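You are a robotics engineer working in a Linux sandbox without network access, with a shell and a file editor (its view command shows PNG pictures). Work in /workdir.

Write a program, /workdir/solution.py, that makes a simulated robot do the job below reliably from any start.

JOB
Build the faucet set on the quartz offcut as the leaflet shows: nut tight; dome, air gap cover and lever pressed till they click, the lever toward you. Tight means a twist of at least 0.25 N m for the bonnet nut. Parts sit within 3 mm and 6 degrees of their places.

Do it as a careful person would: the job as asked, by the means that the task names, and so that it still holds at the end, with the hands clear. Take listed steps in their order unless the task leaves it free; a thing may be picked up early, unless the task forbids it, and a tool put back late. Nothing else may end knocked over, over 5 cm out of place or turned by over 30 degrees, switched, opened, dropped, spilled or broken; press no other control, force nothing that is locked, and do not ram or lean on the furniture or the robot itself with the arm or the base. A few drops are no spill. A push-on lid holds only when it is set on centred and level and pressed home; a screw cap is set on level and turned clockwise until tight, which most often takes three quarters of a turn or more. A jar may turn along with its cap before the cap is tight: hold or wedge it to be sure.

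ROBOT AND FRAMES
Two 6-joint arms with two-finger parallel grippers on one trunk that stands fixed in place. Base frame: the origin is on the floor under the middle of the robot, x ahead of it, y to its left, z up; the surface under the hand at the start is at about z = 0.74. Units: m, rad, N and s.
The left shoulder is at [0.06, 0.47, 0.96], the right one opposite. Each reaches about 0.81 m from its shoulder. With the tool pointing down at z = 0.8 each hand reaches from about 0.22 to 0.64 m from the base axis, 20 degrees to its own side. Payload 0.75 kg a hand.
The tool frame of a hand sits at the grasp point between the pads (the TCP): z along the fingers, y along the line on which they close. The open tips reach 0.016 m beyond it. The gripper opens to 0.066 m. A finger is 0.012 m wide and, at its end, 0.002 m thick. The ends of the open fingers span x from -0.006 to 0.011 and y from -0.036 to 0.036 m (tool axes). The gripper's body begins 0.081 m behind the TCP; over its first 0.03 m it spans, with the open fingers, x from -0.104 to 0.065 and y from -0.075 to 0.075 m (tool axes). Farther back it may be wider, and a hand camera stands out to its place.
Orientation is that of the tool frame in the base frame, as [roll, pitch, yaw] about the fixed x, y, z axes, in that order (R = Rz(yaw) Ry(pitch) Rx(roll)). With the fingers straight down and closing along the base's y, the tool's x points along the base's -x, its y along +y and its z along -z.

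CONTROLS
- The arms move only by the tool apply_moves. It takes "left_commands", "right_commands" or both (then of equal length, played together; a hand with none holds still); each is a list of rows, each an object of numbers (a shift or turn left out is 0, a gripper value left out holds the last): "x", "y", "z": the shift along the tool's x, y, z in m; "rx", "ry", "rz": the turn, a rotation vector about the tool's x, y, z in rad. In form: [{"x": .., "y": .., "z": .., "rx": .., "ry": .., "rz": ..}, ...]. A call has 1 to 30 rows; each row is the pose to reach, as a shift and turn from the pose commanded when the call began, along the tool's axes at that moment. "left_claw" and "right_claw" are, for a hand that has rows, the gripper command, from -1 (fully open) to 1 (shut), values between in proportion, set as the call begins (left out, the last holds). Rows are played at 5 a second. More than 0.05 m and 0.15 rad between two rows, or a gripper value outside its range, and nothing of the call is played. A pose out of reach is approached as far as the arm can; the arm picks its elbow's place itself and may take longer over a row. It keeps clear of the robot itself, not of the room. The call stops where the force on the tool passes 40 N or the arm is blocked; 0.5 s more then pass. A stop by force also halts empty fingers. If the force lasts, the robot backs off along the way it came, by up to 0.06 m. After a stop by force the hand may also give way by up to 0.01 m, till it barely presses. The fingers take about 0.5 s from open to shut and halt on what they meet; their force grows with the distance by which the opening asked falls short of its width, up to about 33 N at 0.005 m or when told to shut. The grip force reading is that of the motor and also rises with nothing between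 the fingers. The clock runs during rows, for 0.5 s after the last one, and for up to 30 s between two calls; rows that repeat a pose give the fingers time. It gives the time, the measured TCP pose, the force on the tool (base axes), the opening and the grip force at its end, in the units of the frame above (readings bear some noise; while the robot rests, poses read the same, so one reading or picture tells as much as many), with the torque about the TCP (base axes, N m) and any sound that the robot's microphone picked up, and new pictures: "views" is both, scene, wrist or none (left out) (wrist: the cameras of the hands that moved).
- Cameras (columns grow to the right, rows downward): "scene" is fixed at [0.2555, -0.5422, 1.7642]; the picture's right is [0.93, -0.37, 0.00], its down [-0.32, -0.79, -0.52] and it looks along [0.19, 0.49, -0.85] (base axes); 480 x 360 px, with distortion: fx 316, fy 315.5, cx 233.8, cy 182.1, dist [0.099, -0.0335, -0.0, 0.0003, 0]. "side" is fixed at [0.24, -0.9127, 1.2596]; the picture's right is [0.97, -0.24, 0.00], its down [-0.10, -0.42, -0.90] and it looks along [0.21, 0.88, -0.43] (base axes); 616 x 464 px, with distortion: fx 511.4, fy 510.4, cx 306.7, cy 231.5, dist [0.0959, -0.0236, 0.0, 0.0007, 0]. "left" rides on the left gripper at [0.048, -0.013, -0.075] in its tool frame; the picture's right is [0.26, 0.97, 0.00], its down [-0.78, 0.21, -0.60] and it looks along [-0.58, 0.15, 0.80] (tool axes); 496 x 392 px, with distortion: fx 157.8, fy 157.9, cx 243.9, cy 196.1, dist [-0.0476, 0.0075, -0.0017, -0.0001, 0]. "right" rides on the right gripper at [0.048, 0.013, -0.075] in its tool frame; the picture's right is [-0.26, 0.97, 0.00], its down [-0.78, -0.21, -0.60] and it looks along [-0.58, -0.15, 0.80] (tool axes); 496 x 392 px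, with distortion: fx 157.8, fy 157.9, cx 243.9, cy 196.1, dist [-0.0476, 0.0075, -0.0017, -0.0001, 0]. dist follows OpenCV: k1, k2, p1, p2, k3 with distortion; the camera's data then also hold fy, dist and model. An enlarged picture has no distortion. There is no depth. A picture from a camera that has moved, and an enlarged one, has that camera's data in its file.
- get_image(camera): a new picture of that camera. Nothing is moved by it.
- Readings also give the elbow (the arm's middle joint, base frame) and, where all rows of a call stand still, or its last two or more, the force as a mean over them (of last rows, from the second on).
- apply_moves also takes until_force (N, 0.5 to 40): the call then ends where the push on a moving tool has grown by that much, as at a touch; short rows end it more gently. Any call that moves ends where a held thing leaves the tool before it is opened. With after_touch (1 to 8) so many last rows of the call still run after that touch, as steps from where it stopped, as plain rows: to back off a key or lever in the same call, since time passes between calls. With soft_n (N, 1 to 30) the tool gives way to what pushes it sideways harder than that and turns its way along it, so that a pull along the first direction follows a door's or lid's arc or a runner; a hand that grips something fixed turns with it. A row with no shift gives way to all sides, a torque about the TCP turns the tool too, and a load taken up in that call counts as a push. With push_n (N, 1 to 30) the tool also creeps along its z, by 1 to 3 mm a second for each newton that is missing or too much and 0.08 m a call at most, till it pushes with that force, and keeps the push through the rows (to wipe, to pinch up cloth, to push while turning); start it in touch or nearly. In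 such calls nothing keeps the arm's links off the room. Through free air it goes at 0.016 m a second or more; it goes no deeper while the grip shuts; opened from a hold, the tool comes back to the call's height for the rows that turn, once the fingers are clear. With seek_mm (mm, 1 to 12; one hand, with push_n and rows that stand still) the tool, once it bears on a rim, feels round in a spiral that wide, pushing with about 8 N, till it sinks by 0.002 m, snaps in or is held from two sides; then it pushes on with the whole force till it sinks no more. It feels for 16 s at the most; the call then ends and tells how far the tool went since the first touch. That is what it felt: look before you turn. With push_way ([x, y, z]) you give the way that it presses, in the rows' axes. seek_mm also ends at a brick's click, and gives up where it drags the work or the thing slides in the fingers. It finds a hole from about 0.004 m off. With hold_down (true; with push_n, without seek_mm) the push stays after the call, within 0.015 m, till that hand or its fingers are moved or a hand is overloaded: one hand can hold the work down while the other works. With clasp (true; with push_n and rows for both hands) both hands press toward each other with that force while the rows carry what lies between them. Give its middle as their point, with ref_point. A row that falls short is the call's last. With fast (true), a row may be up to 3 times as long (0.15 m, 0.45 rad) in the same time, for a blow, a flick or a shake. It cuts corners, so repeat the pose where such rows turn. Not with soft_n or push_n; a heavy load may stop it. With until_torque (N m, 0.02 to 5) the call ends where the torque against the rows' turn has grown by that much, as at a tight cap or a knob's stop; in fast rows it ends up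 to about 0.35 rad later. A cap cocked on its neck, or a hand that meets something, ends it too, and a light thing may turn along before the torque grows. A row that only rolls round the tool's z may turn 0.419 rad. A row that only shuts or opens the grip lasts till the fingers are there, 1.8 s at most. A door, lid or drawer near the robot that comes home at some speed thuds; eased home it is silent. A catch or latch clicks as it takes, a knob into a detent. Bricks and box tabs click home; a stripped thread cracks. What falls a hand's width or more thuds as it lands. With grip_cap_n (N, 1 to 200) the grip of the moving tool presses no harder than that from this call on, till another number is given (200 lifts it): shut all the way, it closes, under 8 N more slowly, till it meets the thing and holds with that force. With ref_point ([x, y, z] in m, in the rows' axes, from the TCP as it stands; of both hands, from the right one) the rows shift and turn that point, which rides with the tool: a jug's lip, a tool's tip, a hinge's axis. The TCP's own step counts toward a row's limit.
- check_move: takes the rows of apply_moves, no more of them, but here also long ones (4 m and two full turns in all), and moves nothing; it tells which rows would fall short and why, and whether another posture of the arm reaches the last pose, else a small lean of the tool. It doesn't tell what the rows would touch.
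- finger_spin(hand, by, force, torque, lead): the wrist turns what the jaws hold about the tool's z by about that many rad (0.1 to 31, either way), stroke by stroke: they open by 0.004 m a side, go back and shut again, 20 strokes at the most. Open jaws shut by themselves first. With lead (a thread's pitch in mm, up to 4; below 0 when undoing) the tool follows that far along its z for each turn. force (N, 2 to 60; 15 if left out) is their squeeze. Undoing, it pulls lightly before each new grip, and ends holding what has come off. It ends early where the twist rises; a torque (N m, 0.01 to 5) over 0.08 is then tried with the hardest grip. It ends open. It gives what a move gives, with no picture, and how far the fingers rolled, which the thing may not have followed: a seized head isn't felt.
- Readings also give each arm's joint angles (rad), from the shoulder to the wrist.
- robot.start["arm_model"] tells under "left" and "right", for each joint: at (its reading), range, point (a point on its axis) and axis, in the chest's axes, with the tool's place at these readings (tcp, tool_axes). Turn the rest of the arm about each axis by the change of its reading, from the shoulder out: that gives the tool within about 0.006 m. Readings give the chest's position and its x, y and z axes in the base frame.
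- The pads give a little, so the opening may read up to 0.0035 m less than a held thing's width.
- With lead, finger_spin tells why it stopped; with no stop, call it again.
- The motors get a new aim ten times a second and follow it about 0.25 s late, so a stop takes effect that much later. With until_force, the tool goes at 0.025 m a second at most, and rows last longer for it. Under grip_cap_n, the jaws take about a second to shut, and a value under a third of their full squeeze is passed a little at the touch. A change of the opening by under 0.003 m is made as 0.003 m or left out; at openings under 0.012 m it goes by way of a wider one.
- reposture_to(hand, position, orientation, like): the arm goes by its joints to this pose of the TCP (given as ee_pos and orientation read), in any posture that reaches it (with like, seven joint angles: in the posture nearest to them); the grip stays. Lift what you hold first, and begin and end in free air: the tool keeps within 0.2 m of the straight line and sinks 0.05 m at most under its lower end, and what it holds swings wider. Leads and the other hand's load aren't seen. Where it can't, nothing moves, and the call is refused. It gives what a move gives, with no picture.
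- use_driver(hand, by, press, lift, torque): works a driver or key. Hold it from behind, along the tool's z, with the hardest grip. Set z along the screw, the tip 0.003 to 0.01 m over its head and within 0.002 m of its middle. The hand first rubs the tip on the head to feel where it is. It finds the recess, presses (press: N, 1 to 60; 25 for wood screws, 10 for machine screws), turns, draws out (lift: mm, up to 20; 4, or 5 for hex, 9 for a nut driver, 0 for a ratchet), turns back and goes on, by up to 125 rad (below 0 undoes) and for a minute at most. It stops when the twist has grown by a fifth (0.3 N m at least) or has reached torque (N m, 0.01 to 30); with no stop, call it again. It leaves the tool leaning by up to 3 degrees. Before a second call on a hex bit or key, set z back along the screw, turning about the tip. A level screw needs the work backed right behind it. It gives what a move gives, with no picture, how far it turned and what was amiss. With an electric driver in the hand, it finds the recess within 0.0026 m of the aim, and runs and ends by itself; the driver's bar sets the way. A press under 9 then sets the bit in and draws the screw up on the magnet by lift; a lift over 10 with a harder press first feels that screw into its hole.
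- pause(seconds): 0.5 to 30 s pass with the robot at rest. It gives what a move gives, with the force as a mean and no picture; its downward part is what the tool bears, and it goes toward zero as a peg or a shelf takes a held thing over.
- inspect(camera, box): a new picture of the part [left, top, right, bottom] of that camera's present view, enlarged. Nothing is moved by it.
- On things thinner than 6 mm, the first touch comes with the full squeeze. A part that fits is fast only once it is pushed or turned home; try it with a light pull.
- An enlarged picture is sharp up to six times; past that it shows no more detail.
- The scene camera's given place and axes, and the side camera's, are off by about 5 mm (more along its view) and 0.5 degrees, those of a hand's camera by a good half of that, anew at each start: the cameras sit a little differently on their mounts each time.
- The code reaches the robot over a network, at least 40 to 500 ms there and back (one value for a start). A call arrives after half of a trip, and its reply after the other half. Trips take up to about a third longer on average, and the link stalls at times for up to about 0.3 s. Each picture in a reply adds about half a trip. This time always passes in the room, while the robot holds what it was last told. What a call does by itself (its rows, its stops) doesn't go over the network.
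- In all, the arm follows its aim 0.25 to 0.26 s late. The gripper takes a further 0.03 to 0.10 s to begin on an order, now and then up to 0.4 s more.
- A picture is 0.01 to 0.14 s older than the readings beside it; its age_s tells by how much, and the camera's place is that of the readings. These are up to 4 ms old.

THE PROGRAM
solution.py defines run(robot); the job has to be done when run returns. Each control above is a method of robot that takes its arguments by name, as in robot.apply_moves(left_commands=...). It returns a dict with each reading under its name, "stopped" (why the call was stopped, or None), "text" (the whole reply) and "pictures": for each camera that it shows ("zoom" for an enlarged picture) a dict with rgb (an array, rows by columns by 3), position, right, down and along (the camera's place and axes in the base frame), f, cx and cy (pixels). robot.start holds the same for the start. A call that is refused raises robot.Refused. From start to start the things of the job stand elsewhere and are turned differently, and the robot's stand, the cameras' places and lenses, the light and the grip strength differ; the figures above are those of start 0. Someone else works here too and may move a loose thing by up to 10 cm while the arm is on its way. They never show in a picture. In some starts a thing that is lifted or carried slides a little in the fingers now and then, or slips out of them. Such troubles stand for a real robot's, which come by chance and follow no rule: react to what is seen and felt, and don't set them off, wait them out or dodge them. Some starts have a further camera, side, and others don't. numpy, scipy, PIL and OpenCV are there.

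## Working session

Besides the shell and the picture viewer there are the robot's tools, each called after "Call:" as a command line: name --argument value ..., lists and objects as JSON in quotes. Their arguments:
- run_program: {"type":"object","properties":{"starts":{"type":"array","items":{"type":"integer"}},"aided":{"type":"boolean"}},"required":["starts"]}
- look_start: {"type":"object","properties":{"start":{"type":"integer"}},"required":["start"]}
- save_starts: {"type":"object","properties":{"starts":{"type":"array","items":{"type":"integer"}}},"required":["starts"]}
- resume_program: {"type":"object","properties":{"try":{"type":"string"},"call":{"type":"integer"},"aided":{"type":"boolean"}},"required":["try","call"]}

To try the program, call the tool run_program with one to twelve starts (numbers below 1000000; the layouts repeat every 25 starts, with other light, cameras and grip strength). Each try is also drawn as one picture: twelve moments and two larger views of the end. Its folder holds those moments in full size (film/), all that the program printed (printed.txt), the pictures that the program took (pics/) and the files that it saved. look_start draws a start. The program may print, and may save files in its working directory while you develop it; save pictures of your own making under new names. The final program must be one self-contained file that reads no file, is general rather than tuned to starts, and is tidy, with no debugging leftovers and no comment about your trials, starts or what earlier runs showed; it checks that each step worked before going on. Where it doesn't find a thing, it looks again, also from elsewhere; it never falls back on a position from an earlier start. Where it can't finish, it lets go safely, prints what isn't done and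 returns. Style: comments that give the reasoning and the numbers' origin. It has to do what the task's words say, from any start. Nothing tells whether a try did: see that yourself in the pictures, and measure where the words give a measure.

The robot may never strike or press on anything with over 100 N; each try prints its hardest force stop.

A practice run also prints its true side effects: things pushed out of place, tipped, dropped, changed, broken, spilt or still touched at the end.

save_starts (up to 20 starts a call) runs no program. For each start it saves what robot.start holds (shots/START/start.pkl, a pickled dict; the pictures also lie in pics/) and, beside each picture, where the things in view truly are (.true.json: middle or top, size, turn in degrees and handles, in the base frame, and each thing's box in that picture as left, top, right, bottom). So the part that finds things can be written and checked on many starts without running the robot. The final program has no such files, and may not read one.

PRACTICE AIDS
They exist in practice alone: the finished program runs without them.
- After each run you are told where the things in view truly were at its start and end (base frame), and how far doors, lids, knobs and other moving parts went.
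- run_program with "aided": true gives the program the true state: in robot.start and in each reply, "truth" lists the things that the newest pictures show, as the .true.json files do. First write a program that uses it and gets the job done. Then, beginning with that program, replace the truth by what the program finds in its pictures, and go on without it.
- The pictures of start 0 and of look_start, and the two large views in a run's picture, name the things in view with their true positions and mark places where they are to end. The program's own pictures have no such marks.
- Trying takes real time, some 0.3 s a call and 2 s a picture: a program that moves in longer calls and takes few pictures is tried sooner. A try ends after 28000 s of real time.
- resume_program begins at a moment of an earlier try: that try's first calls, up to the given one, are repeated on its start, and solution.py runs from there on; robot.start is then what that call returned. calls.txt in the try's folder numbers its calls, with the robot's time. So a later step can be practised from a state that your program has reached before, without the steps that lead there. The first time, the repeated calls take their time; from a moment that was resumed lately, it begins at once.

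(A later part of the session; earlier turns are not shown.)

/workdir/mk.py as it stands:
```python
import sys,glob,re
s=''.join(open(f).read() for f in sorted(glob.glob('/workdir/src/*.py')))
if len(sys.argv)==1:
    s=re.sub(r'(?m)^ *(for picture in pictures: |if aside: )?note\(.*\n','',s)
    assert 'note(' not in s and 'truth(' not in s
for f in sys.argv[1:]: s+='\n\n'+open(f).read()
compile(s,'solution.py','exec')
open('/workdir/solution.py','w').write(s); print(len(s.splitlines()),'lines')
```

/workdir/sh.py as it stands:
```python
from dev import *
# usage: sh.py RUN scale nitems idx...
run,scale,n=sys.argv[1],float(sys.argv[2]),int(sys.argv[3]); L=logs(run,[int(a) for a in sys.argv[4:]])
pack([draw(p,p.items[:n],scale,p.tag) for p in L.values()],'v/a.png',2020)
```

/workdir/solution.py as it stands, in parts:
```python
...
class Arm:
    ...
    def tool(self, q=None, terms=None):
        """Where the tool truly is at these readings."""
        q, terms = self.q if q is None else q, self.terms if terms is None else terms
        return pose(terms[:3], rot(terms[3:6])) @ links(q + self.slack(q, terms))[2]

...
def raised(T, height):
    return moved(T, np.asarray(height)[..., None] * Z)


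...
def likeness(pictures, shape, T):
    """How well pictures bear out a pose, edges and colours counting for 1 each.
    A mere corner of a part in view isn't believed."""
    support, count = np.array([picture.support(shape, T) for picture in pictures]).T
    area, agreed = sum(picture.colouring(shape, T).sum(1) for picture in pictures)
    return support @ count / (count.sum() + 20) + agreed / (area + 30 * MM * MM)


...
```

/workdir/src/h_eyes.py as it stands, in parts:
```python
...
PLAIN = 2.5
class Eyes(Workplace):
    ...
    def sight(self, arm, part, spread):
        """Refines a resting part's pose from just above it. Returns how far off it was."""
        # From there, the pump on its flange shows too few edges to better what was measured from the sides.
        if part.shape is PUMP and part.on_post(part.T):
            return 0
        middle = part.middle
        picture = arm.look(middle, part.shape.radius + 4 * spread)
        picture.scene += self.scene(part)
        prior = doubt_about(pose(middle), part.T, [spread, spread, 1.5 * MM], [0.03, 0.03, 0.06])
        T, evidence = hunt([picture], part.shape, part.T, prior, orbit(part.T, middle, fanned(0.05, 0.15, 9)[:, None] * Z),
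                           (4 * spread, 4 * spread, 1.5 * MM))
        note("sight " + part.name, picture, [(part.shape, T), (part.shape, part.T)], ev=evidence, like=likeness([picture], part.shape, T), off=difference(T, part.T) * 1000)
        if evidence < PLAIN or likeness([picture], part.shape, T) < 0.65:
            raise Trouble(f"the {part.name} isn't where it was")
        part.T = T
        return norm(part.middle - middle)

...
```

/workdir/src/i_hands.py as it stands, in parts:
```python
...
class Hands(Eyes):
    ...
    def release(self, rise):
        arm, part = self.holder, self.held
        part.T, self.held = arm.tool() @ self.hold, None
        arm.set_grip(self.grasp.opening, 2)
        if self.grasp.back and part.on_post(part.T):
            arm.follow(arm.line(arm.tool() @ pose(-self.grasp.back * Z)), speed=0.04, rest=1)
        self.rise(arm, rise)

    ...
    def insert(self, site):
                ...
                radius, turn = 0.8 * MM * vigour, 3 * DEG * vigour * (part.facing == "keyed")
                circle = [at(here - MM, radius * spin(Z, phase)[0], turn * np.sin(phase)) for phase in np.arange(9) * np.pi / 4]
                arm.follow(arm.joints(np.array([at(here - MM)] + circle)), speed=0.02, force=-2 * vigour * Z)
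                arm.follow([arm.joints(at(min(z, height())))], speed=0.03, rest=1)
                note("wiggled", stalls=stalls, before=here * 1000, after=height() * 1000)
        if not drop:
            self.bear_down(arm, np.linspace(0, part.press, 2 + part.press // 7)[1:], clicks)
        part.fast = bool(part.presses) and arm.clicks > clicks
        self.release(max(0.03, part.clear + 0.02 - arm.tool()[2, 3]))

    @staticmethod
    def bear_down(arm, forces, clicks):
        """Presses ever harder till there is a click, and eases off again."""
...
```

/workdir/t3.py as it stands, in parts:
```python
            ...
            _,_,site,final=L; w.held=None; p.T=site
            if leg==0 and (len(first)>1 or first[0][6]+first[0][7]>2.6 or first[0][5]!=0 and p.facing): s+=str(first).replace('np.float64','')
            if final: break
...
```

```bash
cd /workdir; for r in runs/032_*; do echo $r; grep -E "LOCATED|RESULT|TROUBLE|CHECKPOINT|AT SEAT|plan" $r/notes.txt | sed 's/np.float64//g' | cut -c1-200; done
```

```text
runs/032_start101
[72] LOCATED nut slab=[-125.4 -263.5  -43. ] tilt=1.21 sure=True true=[([ 450. -379.  764.] -164.00 0)]
[72]    plan legs=[(right makeshift 49 38 [-213.00 -192.00] 44 0.30 0.20) (right  45 44 [-205.00 -160.00] 105 0.30 0.20)]
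[94] LOCATED nut slab=[-207.7 -202.4  -41.6] tilt=90.02 sure=True true=[([ 367. -318.  766.] -135.00 90)]
[94]    plan legs=[(right  46 44 [-205.00 -160.00] 105 0.30 0.20)]
[107] RESULT nut what=stopped in row 5 (right hand): the held thing left the tool; the commanded pose is now the measured one true=[([ 362. -319.  766.] -131.00 90)]
[114] LOCATED air gap cover slab=[ 122.6 -383.6  -31.8] tilt=0.84 sure=True true=[([ 698. -498.  778.] 113.00 0)]
[114]    plan legs=[(right makeshift 44 45 [-113.00 -217.00] -149 0.20 0.30) (right  46 43 [-100.00 -200.00] 165 0.30 0.20)]
[136] LOCATED air gap cover slab=[ -98.9 -239.   -33.1] tilt=92.24 sure=True true=[([ 477. -355.  775.] 30.00 90)]
[136]    plan legs=[(right  43 44 [-100.00 -200.00] 135 0.30 0.20)]
[158] LOCATED air gap cover slab=[ -98.7 -201.8  -29.4] tilt=178.35 sure=True true=[([ 477. -318.  778.] 64.00 180)]
[158] CHECKPOINT up8 clock=422.60 cpu=162.74 MB=323
[162] LOCATED air gap cover slab=[ -98.4 -201.9  -29.5] tilt=178.40 sure=True true=[([ 477. -318.  778.] 64.00 180)]
[162]    plan legs=[(right makeshift 43 45 [-113.00 -217.00] -150 0.20 0.30) (right  38 51 [0.00 95.00] -90 0.20 0.60)]
[177] TROUBLE what=the hand doesn't get to the air gap cover
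[183] LOCATED air gap cover slab=[ -98.2 -202.   -29.4] tilt=178.37 sure=True true=[([ 477. -318.  778.] 64.00 180)]
[183]    plan legs=[(right makeshift 43 46 [-82.00 -218.00] 45 0.20 0.30) (right  38 51 [0.00 95.00] -45 0.20 0.60)]
[186] TROUBLE what=the air gap cover isn't where it was
[192] LOCATED air gap cover slab=[ -98.2 -202.3  -29.3] tilt=178.34 sure=True true=[([ 477. -318.  778.] 64.00 180)]
[192]    plan legs=[(right makeshift 43 45 [-113.00 -217.00] -149 0.20 0.30) (right  38 51 [0.00 95.00] -14 0.20 0.60)]
[202]    plan legs=[(right makeshift 44 45 [-113.00 -217.00] -149 0.00 0.30) (right  38 51 [0.00 95.00] -14 0.20 0.60)]
[213] LOCATED air gap cover slab=[-108.2 -242.5  -33.9] tilt=92.55 sure=True true=[([ 468. -359.  774.] -150.00 90)]
[213]    plan legs=[(right  41 51 [0.00 95.00] 14 0.20 0.60)]
[227]    plan legs=[(right  39 52 [0.00 95.00] 14 0.00 0.80)]
[228] TROUBLE what=stopped in row 5 (right hand): the held thing left the tool; the commanded pose is now the measured one
[235] LOCATED air gap cover slab=[ -75.6 -321.3  -33.3] tilt=90.09 sure=True true=[([ 499. -435.  775.] -174.00 90)]
[235]    plan legs=[(right  39 51 [0.00 95.00] 45 0.20 0.60)]
[246]    plan legs=[(right  38 51 [0.00 95.00] 45 0.00 0.70)]
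[290] RESULT ok air gap cover true=[([574. -20. 836.] 59.00 0)]
runs/032_start119
[74] LOCATED nut slab=[-132.2 -117.6  -42.8] tilt=0.78 sure=True true=[([ 392. -132.  764.] 150.00 0)]
[74]    plan legs=[(right makeshift 43 45 [-97.00 -292.00] 15 0.20 0.30) (right  45 44 [-100.00 -240.00] 165 0.30 0.20)]
[94] LOCATED nut slab=[ -97.1 -278.3  -28.4] tilt=89.82 sure=True true=[([ 427. -294.  779.] -165.00 90)]
[94]    plan legs=[(right  46 44 [-100.00 -240.00] 165 0.30 0.20)]
[119] LOCATED nut slab=[ -98.3 -238.3  -42.7] tilt=179.54 sure=True true=[([ 426. -253.  764.] 62.00 180)]
[119] CHECKPOINT up5 clock=285.00 cpu=125.74 MB=325
[123] LOCATED nut slab=[ -97.9 -238.3  -42.9] tilt=179.58 sure=True true=[([ 426. -253.  764.] 62.00 180)]
[123]    plan legs=[(right makeshift 43 45 [-103.00 -268.00] -165 0.20 0.30) (right  45 44 [0.00 0.00] 0 0.30 0.20)]
[134]    plan legs=[(right makeshift 42 46 [-100.00 -268.00] -180 0.00 0.30) (right  45 44 [0.00 0.00] 0 0.30 0.20)]
[144] LOCATED nut slab=[ -97.3 -278.7  -27.8] tilt=90.92 sure=True true=[([ 426. -294.  779.] 0.00 90)]
[144]    plan legs=[(right  46 44 [0.00 0.00] 0 0.30 0.20)]
[156]    plan legs=[(right  46 44 [0.00 0.00] 0 0.00 0.20)]
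[159] AT SEAT true=[([526. -14. 953.] 117.00 0)]
[165] RESULT nut what=fetched true=[([320. -93. 752.] 177.00 0)]
[172] LOCATED air gap cover slab=[  18.5 -367.9  -29.6] tilt=1.54 sure=True true=[([ 542. -383.  778.] 94.00 0)]
[172]    plan legs=[(right makeshift 44 45 [-82.00 -298.00] 45 0.20 0.30) (right  46 43 [-100.00 -240.00] 165 0.30 0.20)]
[192] LOCATED air gap cover slab=[-107.3 -281.7  -37.2] tilt=86.84 sure=True true=[([ 414. -300.  775.] 46.00 90)]
[192]    plan legs=[(right  42 50 [-100.00 -240.00] 119 0.20 0.30)]
[216] LOCATED air gap cover slab=[ -97.2 -239.6  -28.3] tilt=178.41 sure=True true=[([ 426. -255.  778.] 145.00 180)]
[216] CHECKPOINT up8 clock=505.80 cpu=190.12 MB=325
[220] LOCATED air gap cover slab=[ -97.2 -239.7  -28.5] tilt=178.50 sure=True true=[([ 426. -255.  778.] 145.00 180)]
[220]    plan legs=[(right makeshift 50 39 [-198.00 55.00] 15 0.30 0.20) (left  35 58 [0.00 95.00] -135 0.20 0.70)]
[223] TROUBLE what=the air gap cover isn't where it was
[229] LOCATED air gap cover slab=[ -97.5 -239.7  -28.2] tilt=178.43 sure=True true=[([ 426. -255.  778.] 145.00 180)]
[229]    plan legs=[(right makeshift 42 47 [-198.00 55.00] 15 0.20 0.40) (left  35 58 [0.00 95.00] -150 0.20 0.70)]
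[232] TROUBLE what=the air gap cover isn't where it was
[238] LOCATED air gap cover slab=[ -97.7 -239.9  -28.3] tilt=178.49 sure=True true=[([ 426. -255.  778.] 145.00 180)]
[238]    plan legs=[(right makeshift 43 47 [-198.00 55.00] -165 0.20 0.40) (left  35 58 [0.00 95.00] 14 0.20 0.70)]
[241] TROUBLE what=the air gap cover isn't where it was
[247] LOCATED air gap cover slab=[ -97.1 -239.6  -28.6] tilt=178.45 sure=True true=[([ 426. -255.  778.] 145.00 180)]
[247]    plan legs=[(right makeshift 44 47 [-198.00 55.00] -165 0.20 0.40) (left  35 58 [0.00 95.00] -14 0.20 0.70)]
[250] TROUBLE what=the air gap cover isn't where it was
[256] LOCATED air gap cover slab=[ -97.5 -239.3  -27.5] tilt=178.37 sure=True true=[([ 426. -255.  778.] 145.00 180)]
[256]    plan legs=[(right makeshift 45 47 [-198.00 55.00] -165 0.30 0.40) (left  35 58 [0.00 95.00] -29 0.20 0.70)]
[259] TROUBLE what=the air gap cover isn't where it was
[265] LOCATED air gap cover slab=[ -97.4 -239.8  -27.9] tilt=178.36 sure=True true=[([ 426. -255.  778.] 145.00 180)]
[265]    plan legs=[(right makeshift 45 47 [-198.00 55.00] -165 0.30 0.40) (left  35 58 [0.00 95.00] -29 0.20 0.70)]
[269] TROUBLE what=the air gap cover isn't where it was
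[275] LOCATED air gap cover slab=[ -97.5 -239.7  -27.8] tilt=178.43 sure=True true=[([ 426. -255.  778.] 145.00 180)]
[275]    plan legs=[(right makeshift 42 45 [-100.00 -254.00] -180 0.20 0.30) (right  31 58 [0.00 95.00] -45 0.20 0.80)]
[288]    plan legs=[(right makeshift 44 44 [-100.00 -254.00] -180 0.00 0.30) (right  31 58 [0.00 95.00] -45 0.20 0.80)]
[299] LOCATED air gap cover slab=[-105.2 -277.   -33.3] tilt=88.33 sure=True true=[([ 418. -294.  775.] 0.00 90)]
[299]    plan legs=[(right  31 58 [0.00 95.00] 14 0.40 0.80)]
[309]    plan legs=[(right  31 59 [0.00 95.00] 14 0.00 1.10)]
[351] RESULT ok air gap cover true=[([525.  80. 836.] -178.00 0)]
runs/032_start186
[72] LOCATED nut slab=[-156.5 -286.6  -44.4] tilt=24.41 sure=True true=[([ 368. -401.  762.] 92.00 25)]
[72]    plan legs=[(right makeshift 20 45 [-106.00 -190.00] -59 0.30 0.40) (right  45 44 [-100.00 -200.00] 119 0.30 0.20)]
[96] LOCATED nut slab=[ -94.1 -197.4  -29.6] tilt=89.17 sure=True true=[([ 430. -312.  778.] -149.00 90)]
[96]    plan legs=[(right  46 44 [-100.00 -240.00] 105 0.30 0.20)]
[120] LOCATED nut slab=[ -99.4 -240.2  -42.7] tilt=179.78 sure=True true=[([ 426. -355.  764.] -147.00 180)]
[120] CHECKPOINT up5 clock=305.70 cpu=123.29 MB=324
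[124] LOCATED nut slab=[ -99.3 -240.1  -42.8] tilt=179.64 sure=True true=[([ 426. -355.  764.] -147.00 180)]
[124]    plan legs=[(right makeshift 43 45 [-106.00 -190.00] 29 0.20 0.30) (right  45 44 [0.00 0.00] 14 0.30 0.20)]
[136]    plan legs=[(right makeshift 42 46 [-106.00 -190.00] 29 0.00 0.30) (right  45 44 [0.00 0.00] 14 0.30 0.20)]
[146] LOCATED nut slab=[-101.5 -200.3  -28. ] tilt=89.45 sure=True true=[([ 423. -314.  779.] -150.00 90)]
[146]    plan legs=[(right  45 44 [0.00 0.00] 14 0.30 0.20)]
[160]    plan legs=[(right  45 43 [0.00 0.00] 14 0.00 0.20)]
[162] AT SEAT true=[([ 524. -114.  951.] -107.00 1)]
[169] RESULT nut what=fetched true=[([322. -34. 752.] 28.00 0)]
[175] LOCATED air gap cover slab=[ 125.9 -360.5  -30.1] tilt=0.54 sure=True true=[([ 650. -475.  778.] -61.00 0)]
[175]    plan legs=[(right makeshift 43 45 [-87.00 -223.00] 29 0.20 0.40) (right  46 43 [-100.00 -200.00] 165 0.30 0.20)]
[196] LOCATED air gap cover slab=[-103.8 -200.5  -35. ] tilt=89.89 sure=True true=[([ 419. -316.  775.] 30.00 90)]
[196]    plan legs=[(right  46 43 [-100.00 -240.00] 165 0.30 0.20)]
[221] LOCATED air gap cover slab=[ -98.8 -237.2  -28.4] tilt=178.50 sure=True true=[([ 425. -352.  778.] -105.00 180)]
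[221] CHECKPOINT up8 clock=542.80 cpu=188.27 MB=404
[225] LOCATED air gap cover slab=[ -99.  -237.2  -28.7] tilt=178.53 sure=True true=[([ 425. -352.  778.] -105.00 180)]
[225]    plan legs=[(right makeshift 42 46 [-100.00 -266.00] 179 0.20 0.30) (right  31 58 [0.00 95.00] 29 0.10 0.70)]
[238]    plan legs=[(right makeshift 44 45 [-118.00 -182.00] 44 0.00 0.30) (right  31 58 [0.00 95.00] 29 0.10 0.70)]
[249] LOCATED air gap cover slab=[-101.9 -199.2  -32.6] tilt=89.97 sure=True true=[([ 423. -314.  775.] -134.00 90)]
[249]    plan legs=[(right  32 58 [0.00 95.00] 29 0.20 0.70)]
[259]    plan legs=[(right  32 60 [0.00 95.00] 29 0.00 1.00)]
[260] TROUBLE what=stopped in row 6 (right hand): the held thing left the tool; the commanded pose is now the measured one
[267] LOCATED air gap cover slab=[ -85.2 -182.2  -33. ] tilt=91.11 sure=True true=[([ 440. -297.  775.] -135.00 90)]
[267]    plan legs=[(right  23 70 [0.00 95.00] -29 0.20 0.90)]
[278]    plan legs=[(right  23 70 [0.00 95.00] -29 0.00 0.90)]
[319] RESULT ok air gap cover true=[([525. -20. 836.] -44.00 0)]
runs/032_start222
[74] LOCATED nut slab=[-158.4 -108.3  -45.6] tilt=23.17 sure=True true=[([ 367. -123.  762.] -168.00 24)]
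[74]    plan legs=[(right makeshift 28 38 [-103.00 -268.00] 14 0.10 0.20) (right  45 44 [-100.00 -280.00] 59 0.30 0.20)]
[96] LOCATED nut slab=[-110.6 -282.7  -29.1] tilt=89.70 sure=True true=[([ 413. -298.  778.] 15.00 90)]
[96]    plan legs=[(right  46 44 [-40.00 -280.00] 135 0.30 0.20)]
[118] LOCATED nut slab=[ -38.6 -279.2  -42.6] tilt=179.51 sure=True true=[([ 486. -294.  764.] 95.00 180)]
[118] CHECKPOINT up5 clock=295.70 cpu=138.95 MB=328
[122] LOCATED nut slab=[ -38.5 -279.2  -42.9] tilt=179.43 sure=True true=[([ 486. -294.  764.] 95.00 180)]
[122]    plan legs=[(right makeshift 43 45 [-100.00 -268.00] 0 0.20 0.30) (right  45 44 [0.00 0.00] 45 0.30 0.20)]
[132]    plan legs=[(right makeshift 42 46 [-100.00 -268.00] 0 0.00 0.30) (right  45 44 [0.00 0.00] 45 0.30 0.20)]
[142] LOCATED nut slab=[-104.3 -278.8  -28.2] tilt=89.98 sure=True true=[([ 420. -293.  778.] 0.00 90)]
[142]    plan legs=[(right  46 44 [0.00 0.00] 45 0.30 0.20)]
[154]    plan legs=[(right  44 44 [0.00 0.00] 105 0.00 0.20)]
[157] AT SEAT true=[([525. -14. 952.] 124.00 1)]
[163] RESULT nut what=fetched true=[([320. -94. 752.] -146.00 0)]
[170] LOCATED air gap cover slab=[  85.7 -411.7  -29.8] tilt=0.68 sure=True true=[([ 609. -426.  778.] 115.00 0)]
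[170]    plan legs=[(right makeshift 43 45 [-93.00 -305.00] 14 0.20 0.30) (right  45 44 [-100.00 -280.00] 59 0.30 0.20)]
[191] LOCATED air gap cover slab=[-101.7 -278.7  -32.2] tilt=90.63 sure=True true=[([ 423. -293.  775.] -165.00 90)]
[191]    plan legs=[(right  45 44 [-40.00 -280.00] 59 0.30 0.20)]
[215] LOCATED air gap cover slab=[ -37.3 -278.6  -27.9] tilt=178.46 sure=True true=[([ 486. -294.  778.] -73.00 180)]
[215] CHECKPOINT up8 clock=516.00 cpu=208.35 MB=386
[219] LOCATED air gap cover slab=[ -37.5 -279.1  -27.5] tilt=178.23 sure=True true=[([ 486. -294.  778.] -73.00 180)]
[219]    plan legs=[(right makeshift 42 47 [-205.00 54.00] -180 0.20 0.30) (left  35 58 [0.00 95.00] 29 0.10 0.70)]
[222] TROUBLE what=the air gap cover isn't where it was
[228] LOCATED air gap cover slab=[ -38.6 -278.9  -29. ] tilt=178.01 sure=True true=[([ 486. -294.  778.] -73.00 180)]
[228]    plan legs=[(right makeshift 42 47 [-205.00 54.00] 0 0.20 0.30) (left  35 58 [0.00 95.00] -165 0.10 0.70)]
[231] TROUBLE what=the air gap cover isn't where it was
[237] LOCATED air gap cover slab=[ -37.3 -279.   -28.6] tilt=178.59 sure=True true=[([ 486. -294.  778.] -73.00 180)]
[237]    plan legs=[(right makeshift 44 47 [-205.00 54.00] 180 0.20 0.30) (left  35 58 [0.00 95.00] -14 0.10 0.70)]
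[240] TROUBLE what=the air gap cover isn't where it was
[246] LOCATED air gap cover slab=[ -37.2 -279.1  -28. ] tilt=178.27 sure=True true=[([ 486. -294.  778.] -73.00 180)]
[246]    plan legs=[(right makeshift 44 47 [-205.00 54.00] 180 0.20 0.30) (left  35 58 [0.00 95.00] 0 0.10 0.70)]
[249] TROUBLE what=the air gap cover isn't where it was
[255] LOCATED air gap cover slab=[ -37.5 -279.3  -27. ] tilt=178.05 sure=True true=[([ 486. -294.  778.] -73.00 180)]
[255]    plan legs=[(right makeshift 38 54 [-205.00 54.00] 0 0.20 0.40) (left  35 58 [0.00 95.00] -150 0.10 0.70)]
[259] TROUBLE what=the air gap cover isn't where it was
[265] LOCATED air gap cover slab=[ -37.2 -279.   -27.9] tilt=178.31 sure=True true=[([ 486. -294.  778.] -73.00 180)]
[265]    plan legs=[(right makeshift 50 39 [-192.00 57.00] -150 0.30 0.20) (left  24 70 [0.00 95.00] 90 0.20 0.80)]
[277]    plan legs=[(right makeshift 52 37 [-192.00 57.00] -150 0.00 0.20) (left  24 70 [0.00 95.00] 90 0.20 0.80)]
[289] LOCATED air gap cover slab=[-210.6   71.6  -46.2] tilt=89.27 sure=True true=[([313.  58. 762.] -149.00 90)]
[289]    plan legs=[(left  24 70 [0.00 95.00] 14 0.40 0.80)]
[302]    plan legs=[(left  26 70 [0.00 95.00] 14 0.00 1.00)]
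[420] LOCATED air gap cover slab=[ 0.1 94.9 27.6] tilt=0.19 sure=True true=[([525.  80. 837.] 169.00 0)]
[442] RESULT ok air gap cover true=[([525.  80. 836.] 169.00 0)]
```

```bash
cd /workdir; grep -h "sight air" runs/032_start119/notes.txt runs/032_start222/notes.txt | cut -c1-120 | sed -n 5,30p; awk -F'[][]' '$2>=300 && $2<=442' runs/032_start222/notes.txt | grep -vE "down|seat air" | cut -c1-150 | head -50; i=$(grep "sight air" runs/032_start119/notes.txt | sed -n '5p;6p;7p;8p' | sed 's/.*#//; s/ .*//'); timeout 100 python sh.py 032_start119 1 1 $i
```

```text
[223] #75 sight air gap cover ev=12.97 like=0.59 off=[ -0.1  -0.1   0.3 -20.7   8.3 -28.6]
[232] #78 sight air gap cover ev=8.35 like=0.54 off=[  0.6  -0.2  -0.4 -29.1   4.  -50.7]
[241] #81 sight air gap cover ev=8.89 like=0.64 off=[  0.7   0.   -0.5 -23.8  39.5 -43.5]
[250] #84 sight air gap cover ev=10.65 like=0.59 off=[  0.1  -0.2   0.4 -28.   27.4  19.3]
[259] #87 sight air gap cover ev=11.78 like=0.61 off=[  0.2  -0.3  -0.5 -22.2   9.5 -44.4]
[269] #90 sight air gap cover ev=10.91 like=0.59 off=[  0.8   0.4  -0.1 -20.4  21.1 -52.3]
[278] #93 sight air gap cover ev=13.34 like=1.14 off=[  0.7  -0.2  -1.  -43.8   4.6  -3.8]
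[280] #94 sight air gap cover ev=15.15 like=1.11 off=[-0.4 -0.  -0.2  1.   1.8 82.2]
[302] #99 sight air gap cover ev=8.22 like=1.26 off=[ 0.8 -0.5 -2.8  7.8 -9.6  4.9]
[304] #100 sight air gap cover ev=7.51 like=1.25 off=[-0.4  0.2  1.1 -5.  30.1  3.7]
[335] #110 sight air gap cover ev=9.14 like=1.31 off=[  0.1   0.1   0.    2.6   4.  -23.6]
[337] #111 sight air gap cover ev=10.59 like=1.38 off=[-0.1 -0.2 -0.2  1.7  0.9 22.5]
[173] #61 sight air gap cover ev=12.20 like=1.30 off=[-0.6  1.6 -0.8 19.6  8.2 54.3]
[175] #62 sight air gap cover ev=13.17 like=1.12 off=[-0.1 -0.2  0.2  4.8  3.  28. ]
[194] #67 sight air gap cover ev=7.17 like=1.33 off=[ 1.8 -0.3 -6.  31.9  2.3 -1.2]
[196] #68 sight air gap cover ev=7.44 like=1.26 off=[ -2.1   0.5  -0.9  36.1   9.  -13.1]
[222] #75 sight air gap cover ev=10.61 like=0.53 off=[   1.2   -0.4   -0.7    7.3   41.7 -110. ]
[231] #78 sight air gap cover ev=9.43 like=0.50 off=[ -1.   -0.6   0.6 -33.9 -18.3  -0.1]
[240] #81 sight air gap cover ev=11.24 like=0.54 off=[  0.7  -0.6   0.4 -17.5  25.9  61.9]
[249] #84 sight air gap cover ev=10.37 like=0.50 off=[ 0.9 -1.3 -0.4 25.7  6.7 38. ]
[259] #87 sight air gap cover ev=10.38 like=0.50 off=[  0.2  -0.7  -0.9  -0.4  70.4 -27.2]
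[268] #90 sight air gap cover ev=12.46 like=1.19 off=[ -0.   -1.1  -0.5  21.   43.8 -18.3]
[270] #91 sight air gap cover ev=11.10 like=0.81 off=[ -0.6   2.2  -0.6 -18.   -8.1  -6.2]
[293] #96 sight air gap cover ev=7.70 like=1.29 off=[ -1.6  -0.   -3.6 -16.1   0.8  -4.7]
[295] #97 sight air gap cover ev=10.20 like=1.34 off=[  0.2  -0.    2.2 -15.6  21.3   6.5]
[427] #155 sight air gap cover ev=9.06 like=1.27 off=[-0.8  0.2  0.4  7.2  1.9 88.1]
[300] gripped width=43.40 wanted=45.00 force=33.00
[302] #98 held air gap cover ev=10.01 off=[ -2.    2.1  -1.  -10.7   1.   15.3] w=43.40
[302]    plan legs=[(left  26 70 [0.00 95.00] 14 0.00 1.00)]
[305] #99 held air gap cover ev=5.72 off=[  0.8  -0.9  -1.3   2.3  34.1 -14.8] w=43.40
[306] settled off=[-0.6  0.1 -0.8 -8.4  5.6  4.2]
[310] #101 held air gap cover ev=5.46 off=[ 0.1  0.2 -0.7 -3.2 19.7  8.8] w=43.30
[314] press N=6.00 z=37.68 F=[ 3.2 -6.3  5.6] w=43.20
[315] press N=12.00 z=37.33 F=[-4.9  3.1 13.3] w=43.20
[316] press N=18.00 z=36.97 F=[-3.2  1.7 20.8] w=43.20
[317] press N=24.00 z=23.83 F=[ 2.6  0.7 16.4] w=41.00
[324] #103 identify missing=[air gap cover]
[324] #104 identify missing=[air gap cover]
[328] #105 identify missing=[air gap cover]
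[328] #106 identify missing=[air gap cover]
[361]    found shape=BEARING_RING like=1.54 ev=19.09 next=[1.60 1.60 1.60] T=[-74.9 300.1 -44.7   1.5  -0. ]
[361]    found shape=BEARING_RING like=1.60 ev=10.25 next=[1.02 0.82] T=[-75.4 384.8 -45.1   2.7   0. ]
[361]    found shape=NUT like=1.37 ev=36.80 next=[0.92] T=[-204.4  -79.7  -54.1    0.4   36.1]
[361]    found shape=BASE_RING like=1.36 ev=22.40 next=[0.99 0.87 0.98 0.87] T=[-74.8 214.7 -43.    0.4   0. ]
[361]    found shape=CARTRIDGE like=1.31 ev=24.93 next=[0.87 0.84] T=[-212.6 -176.8  -48.2   89.7   95.7]
[361]    found shape=SPOUT like=1.20 ev=44.28 next=[] T=[ 99.  346.8 -36.   20.7 160.6]
[361]    found shape=LEVER like=1.11 ev=30.99 next=[1.06] T=[  81.6 -215.2  -31.1    2.    -0.3]
[361]    found shape=PUMP like=1.10 ev=11.62 next=[0.81] T=[ 204.2 -374.8  -53.2   94.7   56. ]
[361]    found shape=DOME like=1.10 ev=10.64 next=[] T=[ -82.3 -356.5  -47.9    0.4  138.4]
[361] #107 identify missing=[air gap cover]
[361] #108 identify missing=[air gap cover]
[361] #109 identify missing=[air gap cover]
[361] #110 identify missing=[air gap cover]
[361] #111 identify missing=[air gap cover]
[361] #112 identify missing=[air gap cover]
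[361] #113 identify missing=[air gap cover]
[361] #114 identify missing=[air gap cover]
[361] #115 identify missing=[air gap cover]
[361] #116 identify missing=[air gap cover]
[361] #117 identify missing=[air gap cover]
[361] #118 identify missing=[air gap cover]
[361] #119 identify missing=[air gap cover]
[361] #120 identify missing=[air gap cover]
[361] #121 identify missing=[air gap cover]
[361] #122 identify missing=[air gap cover]
[402] #123 identify missing=[air gap cover]
[402] #124 identify missing=[air gap cover]
[402] #125 identify missing=[air gap cover]
[402] #126 identify missing=[air gap cover]
[402] #127 identify missing=[air gap cover]
[402] #128 identify missing=[air gap cover]
[402] #129 identify missing=[air gap cover]
[402] #130 identify missing=[air gap cover]
[402] #131 identify missing=[air gap cover]
[402] #132 identify missing=[air gap cover]
[402] #133 identify missing=[air gap cover]
```

View /workdir/v/a.png

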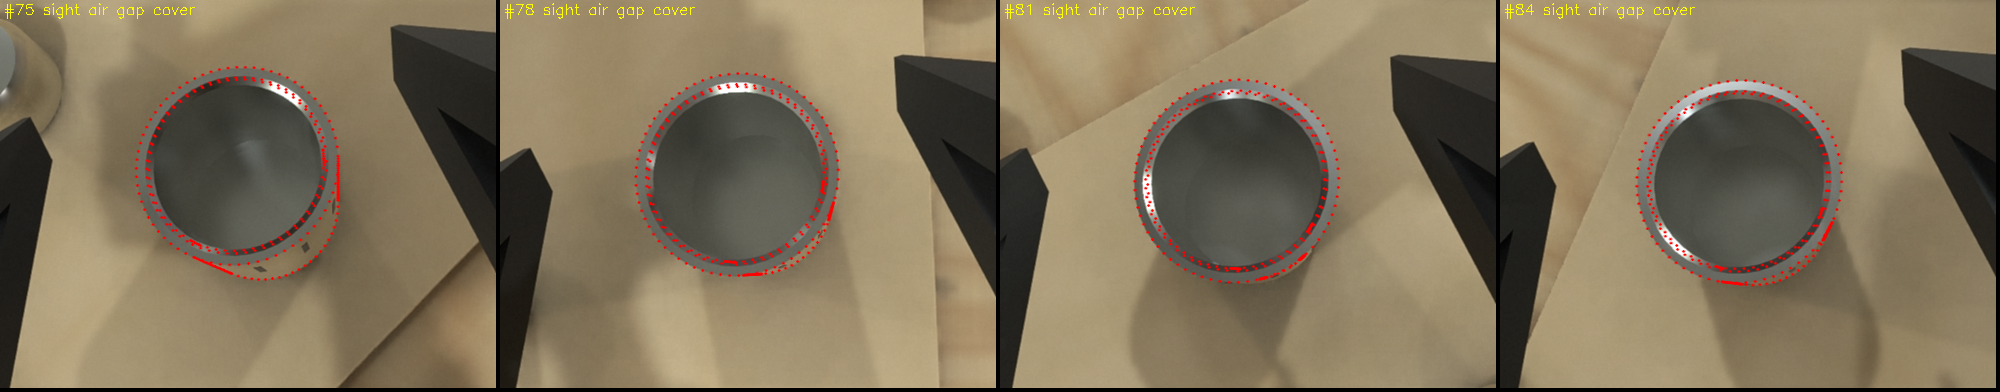

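```bash
cd /workdir; python - <<'E'
def sub(f,a,b):
    s=open(f).read(); assert s.count(a)==1,(f,a,s.count(a)); open(f,'w').write(s.replace(a,b))
sub('src/h_eyes.py','''        if evidence < PLAIN or likeness([picture], part.shape, T) < 0.65:
''','''        # Seen straight into its mouth, the cover is paler than its model.
        if evidence < PLAIN or likeness([picture], part.shape, T) < (0.45 if part.upended else 0.65):
''')
sub('src/i_hands.py','''        self.release(max(0.03, part.clear + 0.02 - arm.tool()[2, 3]))
''','''        self.release(max(0.03, part.clear + 0.02 - arm.tool()[2, 3]))
        # In pressing, the fingers may have slid on down the part.
        part.T = raised(part.T, max(site[2, 3] - part.T[2, 3], 0))
''')
E
python mk.py; cat src/a_geometry.py src/b_shapes.py; awk 'length>130' solution.py | wc -l; python -m pyflakes solution.py 2>&1 | head
```

```text
2322 lines
"""Builds the faucet set on the quartz offcut, in the leaflet's order.

The arms are soft and their readings some degrees off, while the parts have about
a millimetre of play on their posts. So all is done by sight of the hands' cameras:
models of the slab, the parts and the fingertips are fitted to enlarged pictures.
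Each arm is first calibrated against the slab. Then each part is found, gripped
(and set down for a new grip if need be), looked at in the fingers, threaded over
its post, pressed, screwed tight or turned, and measured before the next one.
"""

from collections import namedtuple
from contextlib import suppress
from functools import cached_property, lru_cache, partial
from itertools import islice, pairwise

import cv2
import numpy as np
from scipy.spatial import ConvexHull, cKDTree
from scipy.spatial.transform import Rotation

MM = 0.001
DEG = np.pi / 180
X, Y, Z = np.eye(3)
IDENTITY = np.eye(4)


class Trouble(Exception):
    """A step didn't work out."""


# ----------------------------------------------------------------------------
# Poses: 4x4 matrices, in metres
# ----------------------------------------------------------------------------

def rot(vector):
    vector = np.asarray(vector, float)
    return Rotation.from_rotvec(vector.reshape(-1, 3)).as_matrix().reshape(vector.shape + (3,))


def spin(axis, angles):
    """Turns by any number of angles about one unit axis."""
    angles, K = np.asarray(angles)[..., None, None], np.cross(np.eye(3), axis)
    return np.eye(3) + np.sin(angles) * K + (1 - np.cos(angles)) * (K @ K)


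def rotvec(R):
    return Rotation.from_matrix(R[..., :3, :3]).as_rotvec()


def pose(p=(0, 0, 0), R=np.eye(3)):
    T = np.zeros(np.broadcast_shapes(np.shape(p)[:-1], np.shape(R)[:-2]) + (4, 4))
    T[..., :3, :3], T[..., :3, 3], T[..., 3, 3] = R, p, 1
    return T


def inverse(T):
    R = T[..., :3, :3].swapaxes(-1, -2)
    return pose(-(R @ T[..., :3, 3:])[..., 0], R)


def apply(T, points):
    return np.asarray(points) @ T[:3, :3].T + T[:3, 3]


def moved(T, shift=(0, 0, 0), turn=(0, 0, 0)):
    """T shifted, and turned about its own origin, both along the outer axes."""
    return pose(T[..., :3, 3] + shift, rot(turn) @ T[..., :3, :3])


def orbit(T, point, turn):
    """T turned about a point, by a rotation vector."""
    return pose(point, rot(turn)) @ pose(-np.asarray(point)) @ T


def difference(A, B):
    """The shift and turn that bring B to A, as six numbers."""
    return np.r_[A[:3, 3] - B[:3, 3], rotvec(A[:3, :3] @ B[:3, :3].T)]


def norm(v):
    return np.linalg.norm(v, axis=-1)


def unit(v):
    v = np.asarray(v, float)
    return v / np.maximum(norm(v)[..., None], 1e-12)


def wrap(angle):
    return (angle + np.pi) % (2 * np.pi) - np.pi


def bearing(v):
    return np.arctan2(v[..., 1], v[..., 0])


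def swing(a, b):
    """The smallest turn, as a rotation vector, that brings direction a to b."""
    axis = np.cross(a, b)
    if norm(axis) < 1e-9:
        return np.pi * unit(np.cross(a, [0.6, 0.8, 0.1])) * (np.dot(a, b) < 0)
    return unit(axis) * np.arctan2(norm(axis), np.dot(a, b))


def angle_between(a, b):
    return np.arccos(np.clip(np.sum(unit(a) * unit(b), -1), -1, 1))


# ----------------------------------------------------------------------------
# Solids: what a camera can see of them and what a hand can bump into
# ----------------------------------------------------------------------------

GREY, WHITE, BRASS, BLUE, RED, DARK = range(6)
COLOURS = {"white": WHITE, "brass": BRASS, "blue": BLUE, "red": RED, "dark": DARK}


def spaced(a, b, step):
    """Points about a step apart along the line from a to b."""
    n = max(1, int(round(norm(b - a) / step)))
    return a + (b - a) * ((np.arange(n) + 0.5) / n)[:, None]


def edge_rows(points, tangent, normal_a, normal_b, crease):
    """Edge samples: place, direction, both faces' normals, and how plainly the
    edge shows where it isn't part of the outline (0 to 1)."""
    columns = [np.broadcast_to(c, points.shape) for c in (points, tangent, normal_a, normal_b)]
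    return np.column_stack(columns + [np.full(len(points), float(crease))])


def transformed(table, T):
    """A table of a place and directions to each row, moved by T."""
    table = table.copy()
    for k in range(0, table.shape[1] - 2, 3):
        table[:, k:k + 3] = table[:, k:k + 3] @ T[:3, :3].T
    table[:, :3] += T[:3, 3]
    return table


class Turned:
    """A solid of revolution. The profile lists (radius, height[, crease]) in
    mm with the material on its left; one that doesn't end on the axis closes
    on itself."""

    def __init__(self, material, profile, at=(0, 0, 0), axis=Z, step=2 * MM):
        self.material = material
        self.frame = pose(np.array(at) * MM, rot(swing(Z, unit(axis))))
        closed = profile[0][0] > 0
        crease = [p[2] if len(p) > 2 else 0 for p in profile]
        corners = np.array([p[:2] for p in profile], float) * MM
        self.a = corners if closed else corners[:-1]
        self.b = np.roll(corners, -1, 0)[:len(self.a)]
        flat = unit(self.b - self.a)[:, ::-1] * [1, -1]
        self.radius = norm(corners).max()

        def ring(r, z, count, phase=0.0):
            t = (np.arange(count) + phase) * 2 * np.pi / count
            return np.column_stack([r * np.cos(t), r * np.sin(t), np.full(count, z)])

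        edges, skin = [], []
        for i, (r, z) in enumerate(corners):
            if r > 0:
                n = max(16, int(2 * np.pi * r / step))
                edges.append(edge_rows(ring(r, z, n), ring(1, 0, n, n / 4), ring(*flat[i - 1], n),
                                       ring(*flat[i], n), crease[i]))
        for a, b, normal in zip(self.a, self.b, flat):
            # 64 facets keep the outline within 0.12 % of the radius.
            for r, z in spaced(a, b, step) if abs(normal[0]) > 0.05 else ():
                edges.append(edge_rows(ring(r, z, 64), ring(*unit(b - a), 64), ring(*normal, 64, -0.5),
                                       ring(*normal, 64, 0.5), 0))
            bands = spaced(a, b, 1.5 * step)
            for r, z in bands:
                n = max(4, int(2 * np.pi * r / (1.5 * step)))
                area = 2 * np.pi * r * norm(b - a) / len(bands)
                skin.append(np.column_stack([ring(r, z, n), ring(*normal, n), np.full(n, area / n)]))
        self.edges, self.skin = transformed(np.vstack(edges), self.frame), transformed(np.vstack(skin), self.frame)
        self.middle = self.frame[:3, 3]

    def hit(self, origin, rays):
        """The multiple of each ray at which it first meets the solid."""
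        o, d = (origin - self.middle) @ self.frame[:3, :3], rays @ self.frame[:3, :3]
        rise = self.b[:, 1] - self.a[:, 1]
        rise = np.where(np.abs(rise) < 2e-5, 2e-5, rise)     # a flat face as a very blunt cone
        slope = (self.b[:, 0] - self.a[:, 0]) / rise
        r0, dr = self.a[:, 0] + slope * (o[2] - self.a[:, 1]), slope * d[:, 2:]
        A = (d[:, :2] ** 2).sum(1)[:, None] - dr ** 2
        B = (d[:, :2] @ o[:2])[:, None] - r0 * dr
        square = B * B - A * (o[:2] @ o[:2] - r0 ** 2)
        root, A = np.sqrt(np.maximum(square, 0)), np.where(A == 0, 1e-18, A)
        best = np.full(len(d), np.inf)
        for t in (-B - root) / A, (-B + root) / A:
            along = (o[2] + t * d[:, 2:] - self.a[:, 1]) / rise
            best = np.minimum(best, np.where((square >= 0) & (along >= 0) & (along <= 1) & (t > 0), t, np.inf).min(1))
        return best


class Hull:
    """The convex hull of corners given in mm."""

    def __init__(self, material, corners, crease=1.0, step=2 * MM):
        self.material = material
        hull = ConvexHull(np.array(corners, float) * MM)
        self.corners = hull.points[hull.vertices]
        self.planes = np.unique(hull.equations.round(7) + 0.0, axis=0)
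        self.middle = self.corners.mean(0)
        self.radius = norm(self.corners - self.middle).max()
        edges, skin = [], []
        for i, (facet, neighbours) in enumerate(zip(hull.simplices, hull.neighbors)):
            normal = hull.equations[i, :3]
            for k, j in enumerate(neighbours):
                bend = angle_between(normal, hull.equations[j, :3])
                if j > i and bend > 1e-3:
                    a, b = hull.points[np.delete(facet, k)]
                    edges.append(edge_rows(spaced(a, b, step), unit(b - a), normal, hull.equations[j, :3],
                                           crease * (bend > 30 * DEG)))
            a, b, c = hull.points[facet]
            lines = zip(spaced(a, b, 1.5 * step), spaced(c, b, 1.5 * step * norm(b - c) / norm(b - a)))
            points = np.vstack([spaced(u, v, 1.5 * step) for u, v in lines])
            area = norm(np.cross(b - a, c - a)) / 2
            skin.append(np.hstack([points, np.tile([*normal, area / len(points)], (len(points), 1))]))
        self.edges, self.skin = np.vstack(edges), np.vstack(skin)

    def hit(self, origin, rays):
        rate = rays @ self.planes[:, :3].T
        t = -(self.planes[:, :3] @ origin + self.planes[:, 3]) / np.where(rate == 0, 1e-18, rate)
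        enter, leave = np.where(rate < 0, t, -np.inf).max(1), np.where(rate >= 0, t, np.inf).min(1)
        return np.where((enter <= leave) & (enter > 0), enter, np.inf)


def block(material, xs, ys, zs, **options):
    return Hull(material, [(x, y, z) for x in xs for y in ys for z in zs], **options)


def rod(material, radius, start, end):
    way = np.subtract(end, start)
    return Turned(material, [(0, 0), (radius, 0), (radius, norm(way)), (0, norm(way))], start, way)


class Shape:
    """Solids that move as one."""

    def __init__(self, *solids):
        self.solids = solids
        self.edges = np.vstack([s.edges for s in solids])
        self.skin = np.vstack([s.skin for s in solids])
        self.colours = np.concatenate([[COLOURS.get(s.material, GREY)] * len(s.skin) for s in solids])
        self.chrome = np.concatenate([[s.material == "chrome"] * len(s.skin) for s in solids])
        self.hull = self.edges[ConvexHull(self.edges[:, :3]).vertices, :3]
        self.middle = (self.hull.min(0) + self.hull.max(0)) / 2
        self.radius = norm(self.hull - self.middle).max()
        points = np.vstack([self.edges[:, :3], self.skin[:, :3]])
        self.cloud = points[np.unique(np.floor(points / (3 * MM)), axis=0, return_index=True)[1]]

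    def hit(self, T, origin, rays):
        origin, rays = (origin - T[:3, 3]) @ T[:3, :3], rays @ T[:3, :3]
        best, directions = np.full(len(rays), np.inf), unit(rays)
        for solid in self.solids:
            to = solid.middle - origin
            near = np.flatnonzero(to @ to - (directions @ to) ** 2 < solid.radius ** 2)
            if len(near):
                best[near] = np.minimum(best[near], solid.hit(origin, rays[near]))
        return best


class Assembly:
    """The slab's shape with parts mounted on it, to be fitted as one. The parts
    lend only their round cores, which look the same however they are turned."""

    def __init__(self, slab, parts):
        self.members = [(slab, IDENTITY)] + parts
        self.edges = np.vstack([slab.edges] + [transformed(shape.edges[norm(shape.edges[:, :2]) < 0.03], T) for shape, T in parts])

    def hit(self, T, origin, rays):
        return np.min([shape.hit(T @ U, origin, rays) for shape, U in self.members], 0)


def gap(hulls, T, points, limit=0.04):
    """About how far the nearest point lies outside convex solids at the pose T."""
    local = apply(inverse(T), points)
    corners = np.vstack([hull.corners for hull in hulls])
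    for k in range(3):
        local = local[(local[:, k] > corners[:, k].min() - limit) & (local[:, k] < corners[:, k].max() + limit)]
    for hull in hulls:
        near = local[norm(local - hull.middle) < hull.radius + limit]
        if len(near):
            limit = min(limit, (hull.planes[:, :3] @ near.T + hull.planes[:, 3:]).max(0).min())
    return limit


def unhidden(eye, points, scene):
    """Which points can be seen from the eye past a list of (shape, pose)."""
    clear = np.ones(len(points), bool)
    for shape, T in scene:
        clear[clear] = shape.hit(T, eye, points[clear] - eye) > 1
    return clear


7
python3.13: No module named pyflakes
```

```bash
cd /workdir; python - <<'E'
f='src/a_geometry.py'; s=open(f).read()
a='''its post, pressed, screwed tight or turned, and measured before the next one.
'''
assert s.count(a)==1
open(f,'w').write(s.replace(a,a+"A part that has been moved or has slipped out is looked for and taken up anew.\n"))
E
python mk.py; cp -r src old/src_033; cp solution.py old/solution_033.py; grep -n -i -E "start [0-9]|trial|debug|run [0-9]|open\(|pickle|truth" solution.py; awk 'length>130{print FILENAME": "FNR": "length}' solution.py; rm -f runs/031_*/log.pkl.bak
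```

```text
2323 lines
751:    Two kinds of error are taken out here. The readings are off the truth by
solution.py: 271: 131
solution.py: 869: 131
solution.py: 931: 134
solution.py: 1077: 131
solution.py: 1398: 142
solution.py: 1795: 134
solution.py: 2306: 132
```

```bash
cd /workdir; for n in 271 869 931 1077 1398 1795 2306; do sed -n "${n}p" solution.py; done
```

```text
        self.edges = np.vstack([slab.edges] + [transformed(shape.edges[norm(shape.edges[:, :2]) < 0.03], T) for shape, T in parts])
        self.take(self.robot.reposture_to(hand=self.side, position=T[:3, 3].tolist(), like=self.reply[self.side + "_joint angles"],
        return (np.cross(axes, apply(T, PAD) - points) @ (force @ self.base[:3, :3]) + axes @ (twist @ self.base[:3, :3])) / STIFFNESS
                    self.grasps += grasps_on(shape, hold, R, corner + share * (PAD - corner), 0.6 * (1 - share) + 0.4 * (tilt < 0))
        shape, T, views, like, evidence = max((f for f in fitted if not outdone(f)), key=lambda f: f.like + 0.15 * np.log(max(f.evidence, 1)))
        known = [(POSTS if on_slab else SLAB, IDENTITY)] + [(p.shape, p.T) for p in self.parts if p.T is not None and p not in sought]
        for step in [self.lay_aside] * bool(self.held) + [partial(self.travel, arm, PARKED) for arm in self.arms if not arm.parked]:
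```

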